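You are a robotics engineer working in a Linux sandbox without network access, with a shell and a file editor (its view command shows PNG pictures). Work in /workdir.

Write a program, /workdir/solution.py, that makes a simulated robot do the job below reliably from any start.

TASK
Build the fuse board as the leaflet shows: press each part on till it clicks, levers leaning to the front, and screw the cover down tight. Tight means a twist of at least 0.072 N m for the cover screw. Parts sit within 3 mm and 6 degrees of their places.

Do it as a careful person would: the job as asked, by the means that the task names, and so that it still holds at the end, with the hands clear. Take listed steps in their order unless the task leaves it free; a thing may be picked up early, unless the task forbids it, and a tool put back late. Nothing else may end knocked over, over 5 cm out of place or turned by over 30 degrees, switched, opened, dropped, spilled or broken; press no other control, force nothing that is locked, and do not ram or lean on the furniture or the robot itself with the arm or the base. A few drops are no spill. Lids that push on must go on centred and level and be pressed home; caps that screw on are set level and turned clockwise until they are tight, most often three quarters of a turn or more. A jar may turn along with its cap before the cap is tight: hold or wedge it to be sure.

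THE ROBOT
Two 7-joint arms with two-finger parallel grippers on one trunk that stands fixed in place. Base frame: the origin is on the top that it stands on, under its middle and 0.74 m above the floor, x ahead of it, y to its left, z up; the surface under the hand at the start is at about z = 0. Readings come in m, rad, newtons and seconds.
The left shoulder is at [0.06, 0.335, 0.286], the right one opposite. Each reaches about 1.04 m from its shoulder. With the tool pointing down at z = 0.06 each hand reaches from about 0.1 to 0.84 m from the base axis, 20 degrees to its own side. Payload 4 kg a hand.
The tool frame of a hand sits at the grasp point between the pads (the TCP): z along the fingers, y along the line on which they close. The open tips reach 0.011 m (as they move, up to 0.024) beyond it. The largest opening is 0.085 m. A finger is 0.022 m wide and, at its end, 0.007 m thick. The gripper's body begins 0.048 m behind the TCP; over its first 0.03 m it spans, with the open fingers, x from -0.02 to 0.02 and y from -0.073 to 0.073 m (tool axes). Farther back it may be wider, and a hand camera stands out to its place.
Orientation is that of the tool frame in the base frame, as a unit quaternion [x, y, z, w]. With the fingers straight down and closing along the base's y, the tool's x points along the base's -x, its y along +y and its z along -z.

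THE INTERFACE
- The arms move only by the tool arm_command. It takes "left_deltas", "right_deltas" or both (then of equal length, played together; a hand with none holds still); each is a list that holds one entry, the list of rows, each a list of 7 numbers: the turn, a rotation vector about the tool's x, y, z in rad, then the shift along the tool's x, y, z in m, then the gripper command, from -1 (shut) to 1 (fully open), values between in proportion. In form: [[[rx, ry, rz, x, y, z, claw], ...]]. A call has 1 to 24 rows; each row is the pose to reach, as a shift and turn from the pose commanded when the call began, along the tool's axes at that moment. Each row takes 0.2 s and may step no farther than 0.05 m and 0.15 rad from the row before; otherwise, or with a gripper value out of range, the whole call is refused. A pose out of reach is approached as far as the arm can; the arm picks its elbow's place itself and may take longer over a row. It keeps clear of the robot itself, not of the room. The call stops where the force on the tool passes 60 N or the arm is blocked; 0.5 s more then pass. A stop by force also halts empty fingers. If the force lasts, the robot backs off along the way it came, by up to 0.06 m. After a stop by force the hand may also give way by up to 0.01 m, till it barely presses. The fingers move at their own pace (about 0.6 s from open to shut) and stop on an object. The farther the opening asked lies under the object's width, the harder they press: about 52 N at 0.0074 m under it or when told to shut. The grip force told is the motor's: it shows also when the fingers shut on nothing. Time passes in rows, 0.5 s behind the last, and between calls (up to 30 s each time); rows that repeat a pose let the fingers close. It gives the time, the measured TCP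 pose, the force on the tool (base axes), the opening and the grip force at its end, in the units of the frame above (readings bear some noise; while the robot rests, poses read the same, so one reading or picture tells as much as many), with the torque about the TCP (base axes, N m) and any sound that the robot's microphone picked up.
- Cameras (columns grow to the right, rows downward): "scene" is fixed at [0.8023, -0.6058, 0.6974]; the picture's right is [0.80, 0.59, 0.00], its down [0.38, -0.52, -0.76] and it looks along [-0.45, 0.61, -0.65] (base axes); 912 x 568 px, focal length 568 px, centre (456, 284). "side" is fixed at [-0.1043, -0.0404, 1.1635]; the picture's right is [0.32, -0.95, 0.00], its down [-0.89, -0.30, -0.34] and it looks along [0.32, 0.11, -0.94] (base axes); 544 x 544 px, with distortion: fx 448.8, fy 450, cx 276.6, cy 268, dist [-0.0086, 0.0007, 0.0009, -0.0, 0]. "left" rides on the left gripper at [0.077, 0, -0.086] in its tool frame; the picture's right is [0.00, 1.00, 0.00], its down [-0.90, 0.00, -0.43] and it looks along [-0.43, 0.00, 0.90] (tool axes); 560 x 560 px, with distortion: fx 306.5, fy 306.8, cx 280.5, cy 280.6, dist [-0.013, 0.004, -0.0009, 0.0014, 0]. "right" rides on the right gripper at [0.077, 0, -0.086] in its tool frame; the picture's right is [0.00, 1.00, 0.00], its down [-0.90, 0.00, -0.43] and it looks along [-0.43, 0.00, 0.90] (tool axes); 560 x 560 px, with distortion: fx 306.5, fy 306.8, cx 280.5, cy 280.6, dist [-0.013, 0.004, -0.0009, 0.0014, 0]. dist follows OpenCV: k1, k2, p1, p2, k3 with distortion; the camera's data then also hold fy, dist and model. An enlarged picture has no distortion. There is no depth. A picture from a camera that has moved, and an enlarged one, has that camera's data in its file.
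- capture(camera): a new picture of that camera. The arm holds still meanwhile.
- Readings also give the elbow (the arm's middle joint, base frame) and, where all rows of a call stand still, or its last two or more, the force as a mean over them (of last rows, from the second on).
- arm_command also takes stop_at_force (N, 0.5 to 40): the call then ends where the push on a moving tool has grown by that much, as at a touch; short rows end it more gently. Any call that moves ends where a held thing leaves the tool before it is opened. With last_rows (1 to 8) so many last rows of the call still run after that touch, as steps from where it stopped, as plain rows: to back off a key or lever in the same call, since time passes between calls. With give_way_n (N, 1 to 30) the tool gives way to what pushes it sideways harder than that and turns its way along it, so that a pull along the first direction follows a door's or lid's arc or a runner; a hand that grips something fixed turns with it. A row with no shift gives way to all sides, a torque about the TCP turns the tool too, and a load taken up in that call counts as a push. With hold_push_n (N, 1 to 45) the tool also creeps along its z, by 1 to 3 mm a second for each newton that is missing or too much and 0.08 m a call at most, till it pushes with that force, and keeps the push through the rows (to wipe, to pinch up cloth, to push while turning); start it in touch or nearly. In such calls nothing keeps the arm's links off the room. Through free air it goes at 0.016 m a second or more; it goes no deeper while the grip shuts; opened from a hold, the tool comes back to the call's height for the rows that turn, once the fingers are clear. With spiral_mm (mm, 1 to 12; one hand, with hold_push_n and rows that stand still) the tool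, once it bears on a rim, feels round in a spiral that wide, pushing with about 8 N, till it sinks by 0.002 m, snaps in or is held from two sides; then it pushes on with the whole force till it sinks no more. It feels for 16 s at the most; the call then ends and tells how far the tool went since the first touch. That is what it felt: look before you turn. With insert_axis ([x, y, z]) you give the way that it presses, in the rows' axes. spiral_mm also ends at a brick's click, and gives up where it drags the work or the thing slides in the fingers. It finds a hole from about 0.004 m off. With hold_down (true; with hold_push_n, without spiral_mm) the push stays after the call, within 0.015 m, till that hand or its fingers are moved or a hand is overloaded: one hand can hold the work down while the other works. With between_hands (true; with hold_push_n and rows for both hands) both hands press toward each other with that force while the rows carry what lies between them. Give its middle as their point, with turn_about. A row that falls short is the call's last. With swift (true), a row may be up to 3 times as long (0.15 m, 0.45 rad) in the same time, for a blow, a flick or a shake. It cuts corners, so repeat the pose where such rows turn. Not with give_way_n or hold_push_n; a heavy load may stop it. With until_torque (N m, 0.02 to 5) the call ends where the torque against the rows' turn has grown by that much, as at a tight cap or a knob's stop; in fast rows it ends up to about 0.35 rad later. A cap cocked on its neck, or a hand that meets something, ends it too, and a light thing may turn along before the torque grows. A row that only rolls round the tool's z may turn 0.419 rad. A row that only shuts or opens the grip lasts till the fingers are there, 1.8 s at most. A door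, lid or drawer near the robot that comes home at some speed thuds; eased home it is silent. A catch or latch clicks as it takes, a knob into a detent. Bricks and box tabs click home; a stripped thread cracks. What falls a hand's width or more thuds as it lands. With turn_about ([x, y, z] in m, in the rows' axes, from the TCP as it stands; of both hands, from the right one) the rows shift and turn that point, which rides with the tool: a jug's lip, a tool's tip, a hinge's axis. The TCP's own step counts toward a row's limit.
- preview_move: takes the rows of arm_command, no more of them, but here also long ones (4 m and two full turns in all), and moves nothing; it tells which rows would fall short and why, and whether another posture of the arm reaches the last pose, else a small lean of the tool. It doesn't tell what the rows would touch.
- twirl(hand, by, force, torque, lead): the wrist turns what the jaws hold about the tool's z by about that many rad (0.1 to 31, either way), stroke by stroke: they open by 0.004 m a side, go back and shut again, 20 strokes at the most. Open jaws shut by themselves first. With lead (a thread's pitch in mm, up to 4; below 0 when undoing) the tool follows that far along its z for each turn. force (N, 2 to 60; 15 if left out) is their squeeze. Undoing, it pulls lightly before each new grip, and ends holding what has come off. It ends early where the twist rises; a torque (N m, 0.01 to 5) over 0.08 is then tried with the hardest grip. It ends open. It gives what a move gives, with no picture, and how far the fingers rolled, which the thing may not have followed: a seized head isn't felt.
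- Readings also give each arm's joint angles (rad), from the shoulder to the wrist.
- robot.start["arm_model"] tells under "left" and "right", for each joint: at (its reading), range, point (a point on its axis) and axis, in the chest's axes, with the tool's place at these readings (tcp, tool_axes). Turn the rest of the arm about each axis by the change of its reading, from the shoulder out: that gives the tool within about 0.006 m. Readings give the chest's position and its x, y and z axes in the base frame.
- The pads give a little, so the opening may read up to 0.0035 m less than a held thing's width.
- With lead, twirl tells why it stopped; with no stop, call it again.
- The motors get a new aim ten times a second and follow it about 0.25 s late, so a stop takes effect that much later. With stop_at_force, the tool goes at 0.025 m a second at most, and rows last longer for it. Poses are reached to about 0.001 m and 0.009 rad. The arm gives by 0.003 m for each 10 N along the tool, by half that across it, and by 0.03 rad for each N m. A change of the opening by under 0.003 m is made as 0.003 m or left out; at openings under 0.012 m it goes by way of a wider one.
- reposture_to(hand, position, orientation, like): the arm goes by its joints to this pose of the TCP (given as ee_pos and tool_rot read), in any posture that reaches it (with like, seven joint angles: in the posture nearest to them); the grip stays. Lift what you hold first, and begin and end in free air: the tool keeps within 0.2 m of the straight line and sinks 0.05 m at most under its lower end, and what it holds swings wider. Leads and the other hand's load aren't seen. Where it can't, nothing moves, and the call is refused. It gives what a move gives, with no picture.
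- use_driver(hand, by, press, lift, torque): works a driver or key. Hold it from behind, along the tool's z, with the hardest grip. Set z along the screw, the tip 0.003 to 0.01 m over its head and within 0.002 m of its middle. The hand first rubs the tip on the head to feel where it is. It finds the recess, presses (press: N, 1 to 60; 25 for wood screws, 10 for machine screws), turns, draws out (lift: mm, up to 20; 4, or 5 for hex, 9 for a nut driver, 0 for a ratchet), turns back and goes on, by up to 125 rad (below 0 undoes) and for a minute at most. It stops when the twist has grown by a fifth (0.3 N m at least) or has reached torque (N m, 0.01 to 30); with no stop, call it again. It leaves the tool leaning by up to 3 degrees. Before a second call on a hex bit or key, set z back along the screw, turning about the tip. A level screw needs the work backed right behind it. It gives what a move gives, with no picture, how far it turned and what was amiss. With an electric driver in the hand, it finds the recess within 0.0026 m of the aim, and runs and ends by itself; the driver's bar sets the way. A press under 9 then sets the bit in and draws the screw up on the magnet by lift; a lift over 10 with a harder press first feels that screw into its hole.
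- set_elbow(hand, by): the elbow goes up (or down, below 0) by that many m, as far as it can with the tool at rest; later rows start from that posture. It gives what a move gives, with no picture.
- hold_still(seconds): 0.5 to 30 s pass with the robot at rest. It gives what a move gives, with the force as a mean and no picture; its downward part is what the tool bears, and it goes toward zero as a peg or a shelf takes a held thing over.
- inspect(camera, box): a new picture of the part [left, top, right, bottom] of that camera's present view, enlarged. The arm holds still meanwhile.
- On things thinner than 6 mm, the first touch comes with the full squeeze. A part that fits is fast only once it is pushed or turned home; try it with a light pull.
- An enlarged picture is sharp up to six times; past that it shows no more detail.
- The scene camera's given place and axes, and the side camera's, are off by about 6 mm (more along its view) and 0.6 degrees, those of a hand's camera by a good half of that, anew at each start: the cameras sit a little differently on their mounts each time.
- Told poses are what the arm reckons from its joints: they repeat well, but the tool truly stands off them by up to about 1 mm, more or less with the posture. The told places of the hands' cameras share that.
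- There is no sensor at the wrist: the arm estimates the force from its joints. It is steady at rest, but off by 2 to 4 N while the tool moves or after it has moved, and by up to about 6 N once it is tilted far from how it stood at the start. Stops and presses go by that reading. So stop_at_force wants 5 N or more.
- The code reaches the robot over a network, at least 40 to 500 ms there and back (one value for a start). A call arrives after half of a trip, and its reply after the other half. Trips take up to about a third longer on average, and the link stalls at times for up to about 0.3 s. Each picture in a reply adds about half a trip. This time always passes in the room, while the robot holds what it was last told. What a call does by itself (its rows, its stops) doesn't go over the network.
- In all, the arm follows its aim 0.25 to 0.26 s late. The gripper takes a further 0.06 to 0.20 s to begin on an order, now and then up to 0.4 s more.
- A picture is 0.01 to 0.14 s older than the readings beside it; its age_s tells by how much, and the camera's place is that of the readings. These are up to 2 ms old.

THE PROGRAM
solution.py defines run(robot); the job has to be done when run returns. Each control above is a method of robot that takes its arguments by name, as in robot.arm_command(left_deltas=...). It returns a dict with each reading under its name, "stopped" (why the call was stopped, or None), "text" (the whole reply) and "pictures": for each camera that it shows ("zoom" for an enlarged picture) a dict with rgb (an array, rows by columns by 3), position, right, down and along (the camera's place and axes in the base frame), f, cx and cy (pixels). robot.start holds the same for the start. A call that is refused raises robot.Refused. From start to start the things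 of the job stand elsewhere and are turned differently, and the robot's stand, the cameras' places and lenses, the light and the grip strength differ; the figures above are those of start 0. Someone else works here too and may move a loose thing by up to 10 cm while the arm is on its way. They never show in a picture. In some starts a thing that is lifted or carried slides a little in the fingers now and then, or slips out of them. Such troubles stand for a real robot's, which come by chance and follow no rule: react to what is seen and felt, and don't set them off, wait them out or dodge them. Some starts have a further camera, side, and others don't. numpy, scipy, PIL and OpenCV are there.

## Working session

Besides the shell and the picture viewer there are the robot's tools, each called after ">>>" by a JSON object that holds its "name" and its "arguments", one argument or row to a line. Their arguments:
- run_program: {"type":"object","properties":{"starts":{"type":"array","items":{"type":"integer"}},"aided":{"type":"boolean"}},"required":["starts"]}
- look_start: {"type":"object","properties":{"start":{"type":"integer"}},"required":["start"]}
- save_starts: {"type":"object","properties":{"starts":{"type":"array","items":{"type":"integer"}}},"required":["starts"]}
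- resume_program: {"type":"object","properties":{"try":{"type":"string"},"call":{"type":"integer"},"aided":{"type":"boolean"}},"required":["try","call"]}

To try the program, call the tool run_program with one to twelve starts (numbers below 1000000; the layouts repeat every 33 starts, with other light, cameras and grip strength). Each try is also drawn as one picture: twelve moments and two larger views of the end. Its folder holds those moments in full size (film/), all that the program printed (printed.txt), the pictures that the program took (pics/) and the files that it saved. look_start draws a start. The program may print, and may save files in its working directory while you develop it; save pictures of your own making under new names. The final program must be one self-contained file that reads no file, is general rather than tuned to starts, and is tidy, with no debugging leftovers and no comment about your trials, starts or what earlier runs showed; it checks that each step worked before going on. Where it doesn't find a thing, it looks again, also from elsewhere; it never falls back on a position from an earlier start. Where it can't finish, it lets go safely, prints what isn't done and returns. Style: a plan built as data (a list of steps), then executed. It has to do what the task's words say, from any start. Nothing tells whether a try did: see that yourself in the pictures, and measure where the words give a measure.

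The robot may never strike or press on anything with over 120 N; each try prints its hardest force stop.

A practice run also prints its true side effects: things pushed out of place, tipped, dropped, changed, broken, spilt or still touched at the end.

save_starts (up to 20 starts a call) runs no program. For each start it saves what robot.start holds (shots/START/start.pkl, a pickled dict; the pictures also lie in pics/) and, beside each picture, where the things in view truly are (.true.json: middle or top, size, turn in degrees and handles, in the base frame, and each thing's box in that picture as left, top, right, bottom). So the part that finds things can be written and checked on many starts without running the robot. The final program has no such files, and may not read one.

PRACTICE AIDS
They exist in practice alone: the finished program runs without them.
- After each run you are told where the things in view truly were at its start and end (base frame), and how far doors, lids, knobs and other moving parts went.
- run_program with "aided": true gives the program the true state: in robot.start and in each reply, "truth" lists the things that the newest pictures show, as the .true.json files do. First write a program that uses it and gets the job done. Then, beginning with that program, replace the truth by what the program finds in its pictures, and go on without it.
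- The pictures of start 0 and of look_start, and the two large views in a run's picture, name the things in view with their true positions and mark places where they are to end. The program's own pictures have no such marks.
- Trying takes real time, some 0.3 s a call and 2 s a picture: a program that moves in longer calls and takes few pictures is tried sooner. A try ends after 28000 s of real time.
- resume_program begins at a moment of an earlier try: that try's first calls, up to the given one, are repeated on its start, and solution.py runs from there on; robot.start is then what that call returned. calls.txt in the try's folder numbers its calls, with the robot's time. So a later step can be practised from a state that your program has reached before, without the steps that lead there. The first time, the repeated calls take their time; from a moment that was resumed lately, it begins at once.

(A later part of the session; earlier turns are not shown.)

```bash
cd /workdir; ls; wc -l src/*; cat tmp/cfg.txt; cat tools/devrun.py; ls runs | tail -5
```

```text
lib.py
pics
runs
shots
solution.py
src
start0
tmp
tools
trace.txt
  201 src/a_geometry.py
  112 src/b_chain.py
  101 src/c_shapes.py
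   43 src/c_shapes_robot.py
  134 src/d_vision.py
  154 src/d_vision_search.py
   84 src/e_things.py
  107 src/f_arm.py
  299 src/g_planner.py
   61 src/h_pilot.py
  160 src/i_scout.py
  176 src/j_hands.py
   69 src/k_fitter.py
   51 src/z_plan.py
 1752 total
dict(until=4)


# ================================================================ development harness
import pickle as _pk, time as _tm, os as _os, sys as _sys, traceback as _tb, builtins as _bi, resource as _rs
_CFG = eval(open('/workdir/tmp/cfg.txt').read())
_LOG = open('trace.txt', 'w'); _ST = dict(calls=0, t=0.0, pic=None, truth={}, fitter=None); _VIEWS = []
np.set_printoptions(precision=1, suppress=True, linewidth=200)
def _t(*a): _bi.print(f"[{_ST['calls']} {_ST['t']:.0f}s]", *a, file=_LOG, flush=True)
def print(*a):
    _t('##', *a)
    if _CFG.get('echo'): _bi.print(*a)
class _Spy:
    def __init__(s, r): s.r, s.Refused, s.start = r, r.Refused, r.start
    def __getattr__(s, n):
        def f(**k):
            _ST['calls'] += 1
            o = getattr(s.r, n)(**k); _ST['t'] = o.get('time_s', _ST['t'])
            for t in o.get('truth') or []: _ST['truth'][t['name']] = t
            side = k.get('hand') or k.get('camera') or ('left' if 'left_deltas' in k else 'right')
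            if side not in ('left', 'right'): return o
            rows = k.get(side + '_deltas', [[]])[0]
            extra = [l for l in o['text'].split('\n') if not l.startswith(('left_', 'right_', 'chest', 'time_s', 'left j', 'right j'))]
            if n not in ('capture', 'inspect'):
                _t(' ', side[0], n.replace('arm_command', 'mv'), len(rows), {a: b for a, b in k.items() if a not in ('left_deltas', 'right_deltas', 'hand', 'position', 'orientation', 'like')} or '',
                   np.array(o[side + '_ee_pos']) * 1000, 'F', np.array(o[side + '_ft_force']), 'op %.1f' % (o[side + '_opening'] * 1000), 'g', o[side + '_gripper_force'],
                   *(['q', np.array(o[side + '_joint angles'])] if len(rows) > 6 and not k.get('stop_at_force') or not rows else []), *extra)
            return o
        return f
def _wrap(cls, name, after):
    old = getattr(cls, name)
    def new(self, *a, **k):
        t = _tm.process_time(); r = old(self, *a, **k); after(self, r, _tm.process_time() - t, *a, **k); return r
    setattr(cls, name, new)
def _state(f):
    return dict(things={t.name: (t.pose, t.loose, t.seen and (t.seen.grade, next(i for i, x in enumerate(t.templates) if x is t.seen.template), t.seen.shown)) for t in f.planner.things},
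                arms=[(a.mount.copy(), a.load and a.load.name, a.grip and vars(a.grip), a.claw, a.pose, a.q, a.opening) for a in f.arms], bench=f.planner.bench,
                fix=[(s.vertices, T) for s, T in f.planner.fixtures[2:]], calls=_ST['calls'], extra={k: v for k, v in vars(f).items() if isinstance(v, (dict, set)) and k != 'things'})
def _restore(f, S):
    for t in f.planner.things:
        t.pose, t.loose, s = S['things'].get(t.name, (None, t.loose, None))
        t.seen = s and Sighting(s[0], t.pose, t.templates[s[1]], s[2])
    for a, (m, load, grip, claw, *_) in zip(f.arms, S['arms']):
        a.mount[:] = m; a.claw = claw; a.load = load and f.things[load]; a.grip = grip and Grip(**grip)
    f.planner.bench = S['bench']; f.planner.fixtures += [(Shape([('', v)]), T) for v, T in S['fix']]; _ST['calls'] = S['calls']; vars(f).update(S.get('extra', {}))
def _looked(self, v, dt, arm, *a, **k):
    _t('  look', arm.side, len(_VIEWS)); _VIEWS.append(0)
    pic = dict(v.picture, rgb=cv2.imencode('.png', v.picture['rgb'])[1])
    _pk.dump(dict(pic=pic, side=arm.side, state=_state(_ST['fitter']), truth=dict(_ST['truth'])), open('views/%03d.pkl' % (len(_VIEWS) - 1), 'wb'))
def _found(self, r, dt, things, *a): _t('  find %.1fs' % dt, *[f"{t.name}:{t.seen.grade:.2f}@{t.middle * 1000}" if t in r else t.name + ':NONE' for t in things])
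def _sensed(self, r, dt, arm, *a, **k):
    near = min(arm.load.grips, key=lambda g: np.dot(gap(g.pose, arm.grip.pose), (1, .03))); D = inv(near.pose @ shift(z=.02)) @ arm.grip.pose @ shift(z=.02)
    _t('  in hand %.1fs' % dt, arm.load.name, 'support %.2f' % r, D[:3, 3] * 1000, rotvec(D) / DEG)
_wrap(Scout, 'look', _looked); _wrap(Scout, 'find', _found); _wrap(Scout, 'sense_load', _sensed)
_wrap(Scout, 'sight_box', lambda s, r, dt, *a: _t('  box %.2f' % r.support, (inv(s.box.pose) @ r.pose)[:3, 3] * 1000, rotvec(inv(s.box.pose) @ r.pose) / DEG))
_wrap(Scout, 'calibrate', lambda s, r, dt, *a: _t('  cal', s.box.pose[:2, 3] * 1000, *[a.mount * 1000 for a in s.planner.arms]))
_wrap(Planner, 'route', lambda s, r, dt, *a: (r is None or dt > 1.5) and _t('  route %.1fs' % dt, 'NONE' if r is None else len(r)))
_wrap(Hands, 'approach', lambda s, r, dt, *a: _t('  approach %.1fs' % dt, r and (r[0].side, r[1].width, round(r[1].cost, 2), round(math.degrees(math.acos(min(1, -r[0].pose[2, 2])))))))
_carry = carry_out
def run(robot):
    _os.makedirs('views', exist_ok=True); t0 = _tm.time(); spy = _Spy(robot); first = 0; start = int(_os.getcwd().split('start')[-1])
    if 'resume' in _CFG:
        d, first = _CFG['resume']; spy.start = {**_pk.load(open(f'/workdir/runs/{d}/start.pkl', 'rb')), **{k: v for k, v in robot.start.items() if k != 'pictures'}}
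    _pk.dump(_pk.load(open(f'/workdir/runs/{d}/start.pkl', 'rb')) if first else dict(robot.start), open('start.pkl', 'wb'))
    f = _ST['fitter'] = Fitter(spy, make_things()); plan = make_plan(); snags = 0
    if first:
        o = _pk.load(open('start.pkl', 'rb'))
        for a in f.arms: a.camera = Arm(type('R', (), dict(start=o)), a.side).camera
        _restore(f, _pk.load(open(f'/workdir/runs/{d}/state{first}.pkl', 'rb')))
    try:
        if 'exp' in _CFG: return experiment(f, robot)
        for i, (label, action, arguments) in enumerate(plan):
            if i < first: continue
            _pk.dump(_state(f), open(f'state{i}.pkl', 'wb'))
            if i >= _CFG.get('until', 99): break
            print('STEP', i, label); _carry(f, action, arguments)
        _t('## END')
    except Stuck as e:
        _t('## STUCK', e); _bi.print('STUCK', e)
        if hasattr(f, 'give_up'): f.give_up()
    except Exception: _t('## CRASH', _tb.format_exc()); _bi.print('CRASH')
    _t('## cpu %.0f wall %.0f mem %d' % (_tm.process_time(), _tm.time() - t0, _rs.getrusage(0).ru_maxrss // 1024))
019_start14
019_start19
019_start30
020_start0
021_start0
```

```bash
cd /workdir; cat src/a_geometry.py src/b_chain.py src/c_shapes.py src/c_shapes_robot.py
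```

```text
import itertools
import math
from dataclasses import dataclass, field, replace
from functools import cache, cached_property, partial

import cv2
import numpy as np
from scipy.optimize import least_squares
from scipy.spatial import ConvexHull
from scipy.spatial.transform import Rotation

MM = 0.001
DEG = math.pi / 180
X, Y, Z = np.eye(3)


# ---------------------------------------------------------------- poses (4 x 4 matrices)

def unit(v):
    v = np.asarray(v, float)
    return v / (np.linalg.norm(v, axis=-1, keepdims=True) + 1e-12)


def pose(position=(0, 0, 0), rotation=None):
    T = np.eye(4)
    T[:3, 3] = position
    if rotation is not None:
        T[:3, :3] = rotation
    return T


def shift(x=0.0, y=0.0, z=0.0):
    return pose((x, y, z))


def turn(rotvec):
    return pose(rotation=cv2.Rodrigues(np.asarray(rotvec, float))[0])


def inv(T):
    return pose(-T[:3, :3].T @ T[:3, 3], T[:3, :3].T)


def apply(T, points):
    return np.asarray(points) @ T[:3, :3].T + T[:3, 3]


def rotvec(T):
    return Rotation.from_matrix(T[:3, :3]).as_rotvec()


def nudge(T, step):
    """T shifted by step[:3] and turned by step[3:], along its own axes."""
    return T @ pose(step[:3]) @ turn(step[3:])


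def gap(A, B):
    """The distance and the angle between two poses."""
    D = inv(A) @ B
    return np.linalg.norm(D[:3, 3]), np.linalg.norm(rotvec(D))


def between(A, B, share):
    return pose(A[:3, 3] + share * (B[:3, 3] - A[:3, 3]), (A @ turn(share * rotvec(inv(A) @ B)))[:3, :3])


def line(A, B, step, twist=0.1):
    """Evenly spaced poses from A to B, without A."""
    count = max(1, math.ceil(max(np.divide(gap(A, B), (step, twist))) - 1e-6))
    return np.array([between(A, B, (i + 1) / count) for i in range(count)])


def raised(T, height):
    return shift(z=height) @ T


def yaw_of(T):
    return math.atan2(T[1, 0], T[0, 0])


def grid(*axes):
    return np.stack(np.meshgrid(*axes, indexing="ij"), -1).reshape(-1, len(axes))


# ---------------------------------------------------------------- shapes made of convex solids

def block(colour, xs, ys, zs):
    return colour, grid(xs, ys, zs) * MM


def hull(colour, *solids):
    return colour, np.vstack([points for _, points in solids])


def prism(colour, xs, profile):
    return colour, np.array([(x, y, z) for x in xs for y, z in profile]) * MM


def rod(colour, x, y, radii, zs, sides=16):
    """A round solid about z with one radius, or with one for each height."""
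    angles = (np.arange(sides) + 0.5) * 2 * math.pi / sides
    rings = zip(np.broadcast_to(radii, len(zs)), zs)
    return colour, np.array([(x + r * math.cos(a), y + r * math.sin(a), z) for r, z in rings for a in angles]) * MM


def both(half, middle=0.0):
    return middle - half, middle + half


class Shape:
    """A rigid thing as coloured convex solids: it can be hit with rays, sampled and kept clear of."""

    def __init__(self, solids):
        self.vertices = np.vstack([points for _, points in solids])
        planes, owners, edges, base = [], [], [], 0
        for index, (_, points) in enumerate(solids):
            shell = ConvexHull(points)
            _, first, face = np.unique(np.round(shell.equations, 5) + 0.0, axis=0, return_index=True, return_inverse=True)
            planes.append(shell.equations[first])
            owners += [index] * len(first)
            for a, (corners, neighbours) in enumerate(zip(shell.simplices, shell.neighbors)):
                edges += [np.delete(corners, k) + base for k, b in enumerate(neighbours) if face[a] < face[b]]
            base += len(points)
        self.planes, self.edges = np.vstack(planes), np.array(edges)
        self.owner = np.array(owners)
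        self.starts = np.searchsorted(self.owner, np.arange(len(solids)))
        self.colours = np.array([solids[i][0] for i in owners] + ["none"])
        self.low, self.high = self.vertices.min(0), self.vertices.max(0)
        self.middle = (self.low + self.high) / 2
        self.radius = np.linalg.norm(self.vertices - self.middle, axis=1).max()

    def distance(self, points):
        """A lower bound for how far each point is from the shape; below zero inside it."""
        heights = points.astype(np.float32) @ self.planes[:, :3].T.astype(np.float32) + self.planes[:, 3].astype(np.float32)
        return np.maximum.reduceat(heights, self.starts, axis=1).min(1)

    def beyond(self, points):
        """How far each point lies outside the shape's bounding box."""
        return (np.abs(points - self.middle) - (self.high - self.low) / 2).max(-1)

    @cached_property
    def skin(self):
        """The corners, and points along the edges."""
        a, b = self.vertices[self.edges].transpose(1, 0, 2)
        counts = np.sqrt(np.linalg.norm(b - a, axis=1) / MM).astype(int)
        inner = [np.linspace(p, q, count + 1)[1:-1] for p, q, count in zip(a, b, counts) if count > 1]
        return np.vstack([self.vertices, *inner])

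    def clearance(self, poses, bodies, limit):
        """For each of the shape's poses, how far it is from the nearest of the bodies; limit where that is farther."""
        gaps = np.full(len(poses), limit)
        for other, T in bodies:
            local = np.linalg.inv(T) @ poses
            near = np.flatnonzero(other.beyond(local[:, :3, :3] @ self.middle + local[:, :3, 3]) < self.radius + limit)
            if len(near):
                R, p = local[near, :3, :3], local[near, None, :3, 3]
                for shape, points in ((other, self.skin @ R.transpose(0, 2, 1) + p), (self, (other.vertices - p) @ R)):
                    if (close := shape.beyond(points) < limit).any():
                        np.minimum.at(gaps, near[close.nonzero()[0]], shape.distance(points[close]))
        return gaps

    def lowest(self, poses):
        """The height of the shape's lowest point at each of the poses."""
        return (poses[..., 2, :3] @ self.vertices.T).min(-1) + poses[..., 2, 3]

    def cast(self, eye, targets):
        """First hits of the rays from eye through targets: depth (1 at the target) and face (-1 for a miss)."""
        depths, faces = np.full(len(targets), np.inf), np.full(len(targets), -1)
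        near = np.linalg.norm(np.cross(unit(targets - eye), self.middle - eye), axis=1) < self.radius
        if near.any():
            rate = ((targets[near] - eye) @ self.planes[:, :3].T).astype(np.float32)
            rate[np.abs(rate) < 1e-9] = 1e-9
            t = -(self.planes[:, :3] @ eye + self.planes[:, 3]).astype(np.float32) / rate
            entries = np.where(rate < 0, t, -np.inf)
            enter = np.maximum.reduceat(entries, self.starts, axis=1)
            leave = np.minimum.reduceat(np.where(rate > 0, t, np.inf), self.starts, axis=1)
            enter[(enter > leave) | (enter < 0)] = np.inf
            depths[near] = enter.min(1)
            faces[near] = np.where(self.owner == enter.argmin(1)[:, None], entries, -np.inf).argmax(1)
        return depths, np.where(np.isfinite(depths), faces, -1)

    def edge_points(self, spacing):
        """Points along all edges, and the direction of the edge at each."""
        a, b = self.vertices[self.edges].transpose(1, 0, 2)
        length = np.linalg.norm(b - a, axis=1)
        count = np.where(length < 0.8 * MM, 0, np.ceil(length / spacing)).astype(int)
        edge = np.repeat(np.arange(len(count)), count)
        share = (np.arange(len(edge)) - np.repeat(np.cumsum(count) - count, count) + 0.5) / count[edge]
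        return a[edge] + share[:, None] * (b - a)[edge], unit(b - a)[edge], (length / np.maximum(count, 1))[edge] / spacing

    def outline(self, eye, spacing):
        """The edge points that show from eye, their directions, and how much of an edge each one stands for."""
        points, along, weight = self.edge_points(spacing)
        reach = np.linalg.norm(points - eye, axis=1)
        aside = unit(np.cross(points - eye, along)) * 0.1 * MM
        (near, one), (far, two) = self.cast(eye, points + aside), self.cast(eye, points - aside)
        seen = ((1 - np.maximum(near, far)) * reach < 0.5 * MM) & ((np.minimum(near, far) - 1) * reach < 3 * MM)
        bend = np.einsum("ij,ij->i", self.planes[one, :3], self.planes[two, :3])
        step = np.abs(np.minimum(near, 9) - np.minimum(far, 9)) * reach > 3 * MM
        seen &= step | (bend < 0.7) | (self.colours[one] != self.colours[two])
        return points[seen], along[seen], weight[seen]


# ---------------------------------------------------------------- kinematics of one arm

SWIVELS = np.array([0, 20, -20, 40, -40, 60, -60, 80, -80]) * DEG
LIMIT_MARGIN = 0.06


def spin(axis, angles):
    """Rotation matrices about one axis, for an array of angles."""
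    K = np.cross(np.eye(3), axis)
    angles = np.asarray(angles)[..., None, None]
    return np.eye(3) + np.sin(angles) * K + (1 - np.cos(angles)) * K @ K


def wrap(angles):
    return (angles + math.pi) % (2 * math.pi) - math.pi


def ball_joint(R):
    """The angles about z, y and z that make up R."""
    return np.stack([np.arctan2(R[..., 1, 2], R[..., 0, 2]), np.arccos(np.clip(R[..., 2, 2], -1, 1)),
                     np.arctan2(R[..., 2, 1], -R[..., 2, 0])], -1)


class Chain:
    """The joints of an arm, re-based on the upright posture in which all of them read zero."""

    def __init__(self, model, chest):
        self.limits = np.array(model["range"])
        self.points, self.axes = apply(chest, model["point"]), unit(model["axis"]) @ chest[:3, :3].T
        self.tip = chest @ pose(model["tcp"], Rotation.from_matrix(np.array(model["tool_axes"]).T).as_matrix())
        upright = self.links(-np.array(model["at"]))
        self.points = np.array([apply(T, p) for T, p in zip(upright, self.points)])
        self.axes = np.array([T[:3, :3] @ a for T, a in zip(upright, self.axes)])
        self.tip = upright[6] @ self.tip
        self.signs = np.sign(self.axes[np.arange(7), [2, 1, 2, 1, 2, 1, 2]])
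        self.shoulder = np.array([*self.points[0, :2], self.points[1, 2]])
        self.upper, self.fore, self.hand = np.diff([*self.points[[1, 3, 5], 2], self.tip[2, 3]])

    def links(self, q):
        """How each link is displaced from the upright posture."""
        T = np.tile(np.eye(4), (*q.shape, 1, 1))
        for i, (point, axis) in enumerate(zip(self.points, self.axes)):
            R = spin(axis, q[..., i])
            T[..., i, :3, :3], T[..., i, :3, 3] = R, point - R @ point
            if i:
                T[..., i, :, :] = T[..., i - 1, :, :] @ T[..., i, :, :]
        return T

    def tool(self, q):
        return self.links(q)[..., 6, :, :] @ self.tip

    def step(self, q, goal):
        """The least joint motion that takes the tool to a nearby goal."""
        links = self.links(q)
        T = links[..., 6, :, :] @ self.tip
        axes = np.einsum("...ijk,ik->...ij", links[..., :3, :3], self.axes)
        points = np.einsum("...ijk,ik->...ij", links[..., :3, :3], self.points) + links[..., :3, 3]
        J = np.concatenate([np.cross(axes, T[..., None, :3, 3] - points), axes], -1)
        error = np.concatenate([goal[..., :3, 3] - T[..., :3, 3],
                                np.cross(T[..., :3, :3], goal[..., :3, :3], axis=-2).sum(-1) / 2], -1)
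        return q + (J @ np.linalg.solve(np.swapaxes(J, -1, -2) @ J + 1e-5 * np.eye(6), error[..., None]))[..., 0]

    def room(self, q):
        """How far the joint nearest to its end is from it."""
        return np.minimum(q - self.limits[:, 0], self.limits[:, 1] - q).min(-1)

    def follow(self, q, poses):
        """The postures that the arm takes along a dense list of poses, or None where it can't follow."""
        postures = []
        for T in poses:
            ahead = self.step(self.step(q, T), T)
            if np.abs(ahead - q).max() > 0.45 or self.room(ahead) < min(LIMIT_MARGIN, self.room(q) - 1e-3):
                return None
            postures.append(q := ahead)
        postures = np.array(postures)
        return postures if np.abs(self.tool(postures) - poses).max() < 2e-3 else None

    def postures(self, goals):
        """For each goal, postures with the elbow swung to several sides, and how awkward each one is."""
        R = goals[:, None, :3, :3] @ self.tip[:3, :3].T
        reach = goals[:, None, :3, 3] - self.hand * goals[:, None, :3, 2] - self.shoulder
        length = np.linalg.norm(reach, axis=-1, keepdims=True)
        ahead = reach / length
        side = unit(np.cross(Z, ahead))
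        out = np.cos(SWIVELS)[:, None] * np.cross(ahead, side) + np.sin(SWIVELS)[:, None] * side
        rise = np.clip((self.upper ** 2 + length ** 2 - self.fore ** 2) / (2 * self.upper * length), -1, 1)
        upper = rise * ahead + np.sqrt(1 - rise ** 2) * out
        hinge = np.cross(out, ahead)
        frame = np.stack([np.cross(hinge, upper), hinge, upper], -1)
        bend = np.arccos(np.clip((length ** 2 - self.upper ** 2 - self.fore ** 2) / (2 * self.upper * self.fore), -1, 1))
        wrist = np.swapaxes(frame @ spin(Y, bend[..., 0]), -1, -2) @ R
        q = np.concatenate([ball_joint(frame), np.broadcast_to(bend, (*frame.shape[:2], 1)), ball_joint(wrist)], -1)
        for joint in (1, 5):
            flipped = q.copy()
            flipped[..., joint] *= -1
            flipped[..., [joint - 1, joint + 1]] += math.pi
            q = np.concatenate([q, flipped], 1)
        q = wrap(q * self.signs)
        return q, np.where((self.room(q) > 2 * LIMIT_MARGIN) & (bend[..., 0] > 0.3), self.strain(q), np.inf)

    def strain(self, q):
        """A cost for joints near their ends, for a twisted upper arm or forearm, and for a long or sideways reach."""
        room = np.minimum(q - self.limits[:, 0], self.limits[:, 1] - q)
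        return (4 * (np.clip(0.5 - room, 0, None) ** 2).sum(-1) + 0.4 * q[..., 2] ** 2 + 0.15 * q[..., 4] ** 2
                + 2 * np.clip(1 - q[..., 3], 0, None) ** 2 + np.clip(np.abs(q[..., 0]) - 0.9, 0, None) ** 2)

    def settle(self, q, goal):
        for _ in range(4):
            q = self.step(q, goal)
        return q


# ---------------------------------------------------------------- the shapes of the things, in mm

PITCH = 18
RAIL_Y = -10
SCREW_X = 123
TRAY_X, TRAY_Y = 58, 66
SLOTS = {"dark": (-90, 1), "green": (-72, 1), "yellow": (-54, 1), "grey": (-36, 1), "blue": (-18, 1),
         "purple": (0, 1), "black": (27, 2), "orange": (54, 1), "red": (81, 2)}


def box_shape():
    """The open box: x to the right, y to the back, the origin on the bench between the two screw posts."""
    solids = [block("grey", both(140), both(95), (0, 5)), block("", both(105), both(17.4, RAIL_Y), (14, 15))]
    for k, tray in ((-1, "green"), (1, "blue")):
        x = k * TRAY_X
        solids += [block("", both(140), (k * 95, k * 92), (0, 46.3)), block("", (k * 140, k * 137), both(95), (0, 46.3)),
                   hull("dark", block("", (k * 100, k * 107), both(17.4, RAIL_Y), (5, 29)),
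                        block("", (k * 101.3, k * 107), both(17.4, RAIL_Y), (5, 31))),
                   block("dark", both(47.7, x), both(11.7, TRAY_Y), (0, 30.5)),
                   block("", both(7, k * SCREW_X), both(7), (0, 56)),
                   rod("brass", k * SCREW_X, 0, 7, (56, 74), 12), rod("", k * SCREW_X, 0, 3.3, (60, 74.05), 8)]
        for j in (-1, 1):
            solids += [block(tray, both(47.7, x), (TRAY_Y + j * 11.7, TRAY_Y + j * 9), (30.5, 36.3)),
                       block(tray, (x + j * 47.7, x + j * 45), both(11.7, TRAY_Y), (30.5, 36.3)),
                       hull("", block("", (k * 140, k * 128), (j * 95, j * 83), (0, 70.5)),
                            block("", (k * 137, k * 131), (j * 92, j * 86), (0, 74)))]
    solids += [block("dark", both(4.8, x), both(5.8, -62), (0, 51.5)) for x in (-67, 13)]
    solids += [block(colour, both(width * PITCH / 2 - 0.7, x), (33, 51), (0, 5.1)) for colour, (x, width) in SLOTS.items()]
    solids += [block("line", both(0.5, (i - 5.5) * PITCH), (-85, 33), (0, 5.05)) for i in range(12)]
    return Shape(solids)


def module_shape(colour):
    """A module that stands on its feet, its lever leaning to -y."""
    width = SLOTS[colour][1]
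    half, body = width * PITCH / 2 - 0.2, "dark" if colour == "dark" else "white"
    solids = [block(body, both(half), both(41), (6, 50)), block(body, both(half), both(22.5), (6, 72))]
    for k in (-1, 1):
        solids.append(hull(body, block("", both(half), (k * 17.8, k * 41), (3, 7)),
                           block("", both(half - 1.2), (k * 20.4, k * 39.9), (0, 3))))
    for x in (np.arange(width) - (width - 1) / 2) * PITCH:
        solids += [rod("hole", x, -31, 3.9, (40, 50.05), 8), rod("steel", x, 32, 3.1, (40, 50.3), 8)]
    if colour == "orange":
        solids.append(block(colour, both(half - 1.1), (-20.7, 10.9), (70, 74.3)))
    elif colour != "dark":
        solids += [block(colour, both(half - 0.9), (-21.6, 11 if colour != "black" else 1), (70, 72.2)),
                   prism(colour, both(half - 2), [(-12, 72), (1, 72), (-17, 82), (-12, 82)])]
    return Shape(solids)


def bar_shape(colour):
    return Shape([hull(colour, block("", both(44), both(8), (1.2, 16)), block("", both(42.8), both(6.8), (0, 1))),
                  block("brass", both(41), both(4.6), (5, 24.4))])


def busbar_shape():
    solids = [block("cream", both(54), (-14.7, -5), (0, 19))]
    for x in (np.arange(6) - 2.5) * PITCH:
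        solids += [block("copper", both(3.5, x), (-6, 14.5), (7.5, 9)), rod("copper", x, 11, 2.3, (0, 8), 6)]
    return Shape(solids)


def cover_shape():
    solids = [block("", both(99.4), (-74, -40), (35, 37.1)),
              ("yellow", np.array([(x, y, z) for x, y in ((-17.7, 42), (17.7, 42), (0, 73)) for z in (35, 37.1)]) * MM)]
    for k in (-1, 1):
        solids += [block("white", both(144.5), (k * 99.5, RAIL_Y + k * 26), (34, 37)),
                   block("white", (k * 144.5, k * 102.5), both(99.5), (34, 37)),
                   block("white", (k * 144.5, k * 141.5), both(99.5), (0, 37)),
                   block("white", both(144.5), (k * 99.5, k * 96.5), (0, 37)),
                   block("", both(103.6), (RAIL_Y + k * 24.9, RAIL_Y + k * 27.8), (37, 50)),
                   block("", (k * 103.6, k * 101.3), both(27.8, RAIL_Y), (37, 50)),
                   rod("hole", k * SCREW_X, 0, 3, (35, 37.05), 8)]
    return Shape(solids)


def screw_shape():
    return Shape([rod("steel", 0, 0, 2.5, (0, 16.5), 8), rod("steel", 0, 0, 4.4, (16, 20), 12)])


def holder_shape():
    """The wooden block in which the screws wait, with their heads as marks."""
    return Shape([block("timber", both(40), both(18), (0, 15)), *(rod("steel", x, 0, 4.5, (23, 26), 8) for x in (-22, 22))])


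def driver_shape():
    """The screwdriver, from its tip up along z."""
    return Shape([rod("", 0, 0, (1, 2.6, 2.6), (0, 6, 103), 8), rod("green", 0, 0, (8.5, 12.9, 12.9), (102, 105.5, 127), 12),
                  rod("dark", 0, 0, (12.9, 16.4, 16.5), (127, 146, 188), 12), rod("green", 0, 0, (16.5, 14.6, 7), (188, 200, 204), 12)])


def leaflet_shape():
    """The leaning card with its lower edge on the x axis."""
    return Shape([prism("paper", both(210), [(0, 0), (1, 0), (153, 265), (154, 265)])])


def leaflet_bulk():
    """The card together with the stand behind it."""
    return Shape([prism("", both(212), [(-2, 0), (195, 0), (151, 267), (195, 267)])])


# ---------------------------------------------------------------- the robot's own shape, in mm

CAMERA = np.array([0.077, 0, -0.086])
FULL_OPENING = 85


def fingertip(opening):
    """How far the fingertips reach beyond the tool's origin at an opening."""
    return math.sqrt(57.5 ** 2 - (opening / 2 - 5.7) ** 2) - 33


@cache
def gripper_shape(opening):
    tip, half = fingertip(opening), opening / 2
    solids = [block("", both(20), both(37), (-85, -48)), rod("", 0, 0, 39, (-150, -80), 8),
              block("", (-58, -30), both(22), (-118, -83)), block("", (30, 96), both(22), (-116, -88)),
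              block("", (0, 86), both(46), (-182, -142))]
    for k in (-1, 1):
        solids += [hull("", block("", both(11), (k * half, k * (half + 7)), (tip - 37.5, tip - 2)),
                        block("", both(9), (k * half, k * (half + 7)), (tip - 2, tip))),
                   hull("", block("", both(7.5), (k * (half + 6), k * (half + 13.5)), (tip - 9, tip - 6)),
                        block("", both(7.5), (k * (half + 6), k * (half + 15.5)), (tip - 40, tip - 38))),
                   hull("", block("", both(15), (k * (half + 6), k * (half + 36)), (tip - 50, tip - 38)),
                        block("", both(16), (k * 30, k * (62 + 11 * opening / FULL_OPENING)), (-80, -64))),
                   hull("", block("", both(19.5), (k * (half + 2), k * (half + 22)), (tip - 52, tip - 40)),
                        block("", both(19.5), (k * 8, k * 25), (-70, -60)))]
    return Shape(solids)


def mast_shapes():
    """The camera mast that stands between the arms."""
    return [Shape([rod("", 0, 0, (53, 53, 45), (0, 45, 85), 12)]),
            Shape([block("", (-110, 66), both(31), (70, 112)), hull("", rod("", -25, 0, 24, (100,), 8), rod("", -190, 0, 24, (1100,), 8))])]


def link_shapes(chain):
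    """The foot, upper arm, forearm and wrist of an arm that stands upright."""
    x, y, heights = *chain.points[3, :2] / MM, chain.points[:, 2] / MM
    spans = ((52, 0, heights[1] + 48), (56, heights[1] + 48, heights[3] + 48), (52, heights[3] - 48, heights[5] + 38),
             (44, heights[5] - 38, heights[6]))
    return [Shape([rod("", x, y, radius, (low, high), 8)]) for radius, low, high in spans]
```

```bash
cd /workdir; cat src/e_things.py src/f_arm.py src/h_pilot.py
```

```text
# ---------------------------------------------------------------- the things, how they lie and how they can be held

UPRIGHT = np.eye(4)
HALF_TURN = turn(Z * math.pi)
ROUND = [turn(Z * angle * DEG) for angle in range(0, 360, 15)]


@dataclass
class Grip:
    pose: np.ndarray                # the tool in the frame of the thing
    width: int                      # mm between the pads when they hold
    ready: int                      # mm between them before and after
    cost: float


@dataclass(eq=False)
class Thing:
    name: str
    shape: Shape
    rests: list                     # the ways in which it lies on the bench
    grips: list = field(default_factory=list)
    bulk: Shape = None              # what to keep clear of, where that is more than its shape
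    pose: np.ndarray = None
    loose: bool = True
    part: bool = True               # of the fuse board, so that it needn't stay where it is
    seen: Sighting = None           # how it was last found on the bench

    @cached_property
    def templates(self):
        return [Template(self.shape, rest) for rest in self.rests]

    @property
    def middle(self):
        return apply(self.pose, self.shape.middle)


def grips(tip, closing, approach, leans, width, spare, cost=0.0):
    """Grips whose fingertips reach down to tip (mm), leaning both ways about the closing axis, the camera on either side."""
    found = []
    for lean, k in itertools.product(sorted({*leans, *(-lean for lean in leans)}), (1, -1)):
        z = spin(closing, lean * DEG) @ approach
        aside = z - (z @ approach) * approach
        place = tip + 12 * aside - 9.5 * np.linalg.norm(aside) * approach - fingertip(width) * z
        found.append(Grip(pose(place * MM, np.column_stack([np.cross(k * closing, z), k * closing, z])),
                          width, width + spare, cost + (lean / 50) ** 2))
    return found


def module(name, colour):
    shape, width = module_shape(colour), SLOTS[colour][1]
    nose = [grip for x in (0, -4, 4, -8, 8) for grip in grips((x, 0, 52.5), Y, -Z, range(0, 91, 15), 45, 15, abs(x) / 20)]
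    sides = [grip for approach in spin(X, np.arange(8) * 45 * DEG) @ Z
             for grip in grips((0, 0, 36) + 5 * approach, X, approach, (0,), width * PITCH, 15, 1.5)]
    ends = [grip for y in (-35, 35) for k in (-1, 1) for grip in grips((k * (shape.high[0] / MM - 4), y, 25), Z, k * X, (0,), 50, 15, 2.5)]
    lying = [shift(z=shape.high[0]) @ turn(k * Y * 90 * DEG) @ shift(z=-41 * MM) for k in (-1, 1)]
    return Thing(name, shape, [UPRIGHT, *lying] if width > 1 else [UPRIGHT], nose + sides + ends)


def bar(name, colour):
    top = [grip for x in (0, -6, 6, -14, 14) for grip in grips((x, 0, 8), Y, -Z, (0, 15), 16, 18, abs(x) / 30)]
    side = [grip for x in (-28, 28) for k in (-1, 1) for grip in grips((x, -5.5 * k, 12.2), Z, -k * Y, (0, 20, 40), 25, 20)]
    return Thing(name, bar_shape(colour), [shift(z=8 * MM) @ turn(X * 90 * DEG) @ shift(z=-12.2 * MM)], top + side)


def busbar():
    holds = [grip for x in (0, -18, 18) for grip in grips((x, -9.85, 11), Y, -Z, (0, 15, 30, 42, 53, 62), 10, 10, abs(x) / 20)]
    return Thing("busbar", busbar_shape(), [UPRIGHT], holds)


def cover():
    return Thing("cover", cover_shape(), [UPRIGHT], grips((0, RAIL_Y, 39), Y, -Z, range(0, 61, 15), 56, 18))


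def screw(name):
    holds = [replace(grip, pose=spun @ grip.pose) for spun in ROUND[:12] for grip in grips((0, 0, 12.5), Y, -Z, (0, 15, 30, 45), 9, 13)]
    return Thing(name, screw_shape(), [], holds)


def driver():
    across = [grip for z in (116, 124) for grip in grips((-8, 0, z), Y, -X, (0, 15, 30, 45), 26, 22, (z - 116) / 20)]
    behind = [replace(grip, pose=spun @ grip.pose) for spun in ROUND[:12:3] for grip in grips((0, 0, 148), Y, -Z, (0,), 33, 22)]
    return Thing("screwdriver", driver_shape(), [shift(z=11.5 * MM) @ turn(-Y * 86 * DEG) @ shift(z=-102 * MM)], across + behind, part=False)


# ---------------------------------------------------------------- one arm of the robot

ROW_SHIFT, ROW_TURN = 0.044, 0.13
PARKED = np.array([12 * DEG, 0.25, 0, 1.0, 0, 1.3, 0])
GIVE = 0.3 * MM                     # how far the arm gives for each newton


class Snag(Exception):
    """Something went otherwise than planned; the step can be taken up again from how things now stand."""


class Stuck(Exception):
    """The job can't be finished."""


class Arm:
    def __init__(self, robot, side):
        self.robot, self.side = robot, side
        start = robot.start
        self.chain = Chain(start["arm_model"][side], pose(start["chest position"], np.array(start["chest axes"]).T))
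        self.shapes = link_shapes(self.chain)
        self.outward = np.sign(self.chain.shoulder[1])
        self.parked = PARKED * self.chain.signs * np.where(np.arange(7) == 0, self.outward, 1)
        self.mount = np.zeros(6)
        self.load = self.grip = None
        self.claw, self.heard = FULL_OPENING, ""
        self.read(start)
        self.lens = start["pictures"][side]
        self.camera = inv(self.pose) @ View(self.lens, self.mount).told

    def read(self, reply):
        self.pose = pose(reply[self.side + "_ee_pos"], Rotation.from_quat(reply[self.side + "_tool_rot"]).as_matrix())
        self.q = np.array(reply[self.side + "_joint angles"])
        self.force = np.array(reply[self.side + "_ft_force"])
        self.opening = reply[self.side + "_opening"] / MM
        self.heard += str(reply.get("heard") or "")
        if self.load:
            self.load.pose = self.pose @ inv(self.grip.pose)
        return reply

    def call(self, control, **arguments):
        try:
            return self.read(getattr(self.robot, control)(**arguments))
        except self.robot.Refused as refusal:
            raise Snag(f"{control} was refused: {refusal}") from refusal

    def hold(self, thing, grip):
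        self.load, self.grip = thing, grip
        if thing:
            thing.pose = self.pose @ inv(grip.pose)

    def links(self, q):
        """The arm's links as bodies, for one posture or for many."""
        frames = self.chain.links(q)
        return list(zip(self.shapes, (np.eye(4), *(frames[..., joint, :, :] for joint in (1, 3, 5)))))

    def bodies(self):
        return [(gripper_shape(round(np.clip(self.opening, 0, FULL_OPENING))), self.pose), *self.links(self.q)]

    def play(self, poses, **options):
        """Takes the tool through poses, a row for each. Tells why it was stopped on the way, if it was."""
        stopped, poses = None, list(poses)
        while poses and not stopped:
            steps = [inv(self.pose) @ T for T in poses[:24]]
            rows = [[*rotvec(step), *step[:3, 3], 2 * self.claw / FULL_OPENING - 1] for step in steps]
            rows = rows[:1] + list(itertools.takewhile(lambda row: np.linalg.norm(row[:3]) < 1.5, rows[1:]))
            stopped = self.call("arm_command", **{self.side + "_deltas": [np.array(rows).tolist()]}, **options)["stopped"]
            poses = poses[len(rows):]
        return stopped

    def run(self, poses):
        """A move through free air, which has to arrive."""
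        if stopped := self.play(poses):
            raise Snag(f"the {self.side} arm was stopped: {stopped}")
        if np.any(np.greater(gap(self.pose, poses[-1]), (6 * MM, 0.05))):
            raise Snag(f"the {self.side} arm fell short")

    def go(self, goal, step=0.025):
        self.run(line(self.pose, goal, step))

    def feel(self, goal, force, step=4 * MM):
        """Moves toward goal slowly. Tells whether the tool met something on the way."""
        return bool(self.play(line(self.pose, goal, step), stop_at_force=force))

    def rise(self, height):
        """Goes straight up, also from where it presses on something."""
        self.play(line(self.pose, raised(self.pose, height), 0.015))

    def set_claw(self, opening):
        self.claw = min(opening, FULL_OPENING)
        self.play([self.pose] * 2)

    def reposture(self, goal, posture):
        self.call("reposture_to", hand=self.side, position=goal[:3, 3].tolist(), like=posture.tolist(),
                  orientation=Rotation.from_matrix(goal[:3, :3]).as_quat().tolist())

    def picture(self, point=None, span=0.0):
        """A new picture of the hand's camera: whole, or enlarged to a span on each side of a point."""
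        if point is None:
            return self.robot.capture(camera=self.side)["pictures"][self.side]
        whole = View(self.lens, self.mount)
        whole.told = self.pose @ self.camera
        half = np.clip(span / whole.grain(point), whole.size / 12, whole.size / 2)
        middle = np.clip(whole.project(point), half, whole.size - half)
        return self.robot.inspect(camera=self.side, box=[round(v) for v in (*middle - half, *middle + half)])["pictures"]["zoom"]


# ---------------------------------------------------------------- moving about

def eye_pose(eye, target, heading):
    """The tool pose from which the hand's camera, on the side of heading, sees target well clear of the fingers."""
    ahead = unit(np.subtract(target, eye))
    side = unit(np.cross(ahead, (math.cos(heading), math.sin(heading), 0)))
    return pose(eye, np.column_stack([np.cross(side, ahead), side, ahead])) @ turn(Y * 8 * DEG) @ pose(-CAMERA)


class Pilot:
    """Takes the arms along planned routes, one at a time."""

    def __init__(self, planner):
        self.planner = planner
        self.trails = {arm: [] for arm in planner.arms}

    def drive(self, arm, goal, then=()):
        """Tells whether there was a route."""
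        if (rows := self.planner.route(arm, goal, then)) is None:
            return False
        if len(rows) > 6:
            self.trails[arm] = [*rows[-2::-1], arm.pose]
        arm.run(rows)
        return True

    def retrace(self, arm):
        """Backs out of a tight place by the way that the arm came."""
        trail, self.trails[arm] = self.trails[arm], []
        if trail and gap(arm.pose, trail[0])[0] < 0.05:
            arm.run([*line(arm.pose, trail[0], 0.02), *trail])

    def park(self, arm):
        """Takes an arm up and aside, and straightens out its joints if they have wound up."""
        goal = arm.chain.tool(arm.parked)
        if gap(arm.pose, goal)[0] > 0.02 and not self.drive(arm, goal):
            self.retrace(arm)
            if not self.drive(arm, goal):
                arm.rise(max(0.42 - arm.pose[2, 3], 0))
        if np.abs(arm.q - arm.parked).max() > 0.7 and arm.pose[2, 3] > 0.38:
            arm.reposture(goal, arm.parked)

    def travel(self, arm, goal, then=(), alone=True):
        """Brings the tool to goal, the other arm out of the way first. Tells whether there was a route."""
        if alone:
            self.park(self.planner.other(arm))
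        if self.drive(arm, goal, then):
            return True
        self.park(arm)
        return self.drive(arm, goal, then)

    def overlook(self, arms, target, distance, headings=np.arange(12) * 30 * DEG):
        """Brings one of the arms' cameras to look down on target. Gives that arm, or None."""
        sights = [(-Z, 0.0)] + [(spin(Z, angle * DEG) @ spin(Y, tilt * DEG) @ -Z, tilt / 40) for tilt in (20, 40) for angle in range(0, 360, 45)]
        tools = np.array([eye_pose(target - distance * sight, target, heading) for sight, _ in sights for heading in headings])
        costs, bodies = np.repeat([cost for _, cost in sights], len(headings)), self.planner.bodies()
        tools, costs = (values[self.planner.room(gripper_shape(FULL_OPENING), tools, bodies, 0.03) >= 0.03] for values in (tools, costs))
        ranks = sorted((cost, i, k) for i, arm in enumerate(arms) for cost, k in self.planner.ranked(arm, tools, costs))
        reachable = ((arms[i], tools[k]) for _, i, k in ranks if self.planner.reaches(arms[i], tools[k:k + 1]))
        return next((arm for arm, tool in itertools.islice(reachable, 3) if self.travel(arm, tool)), None)
```

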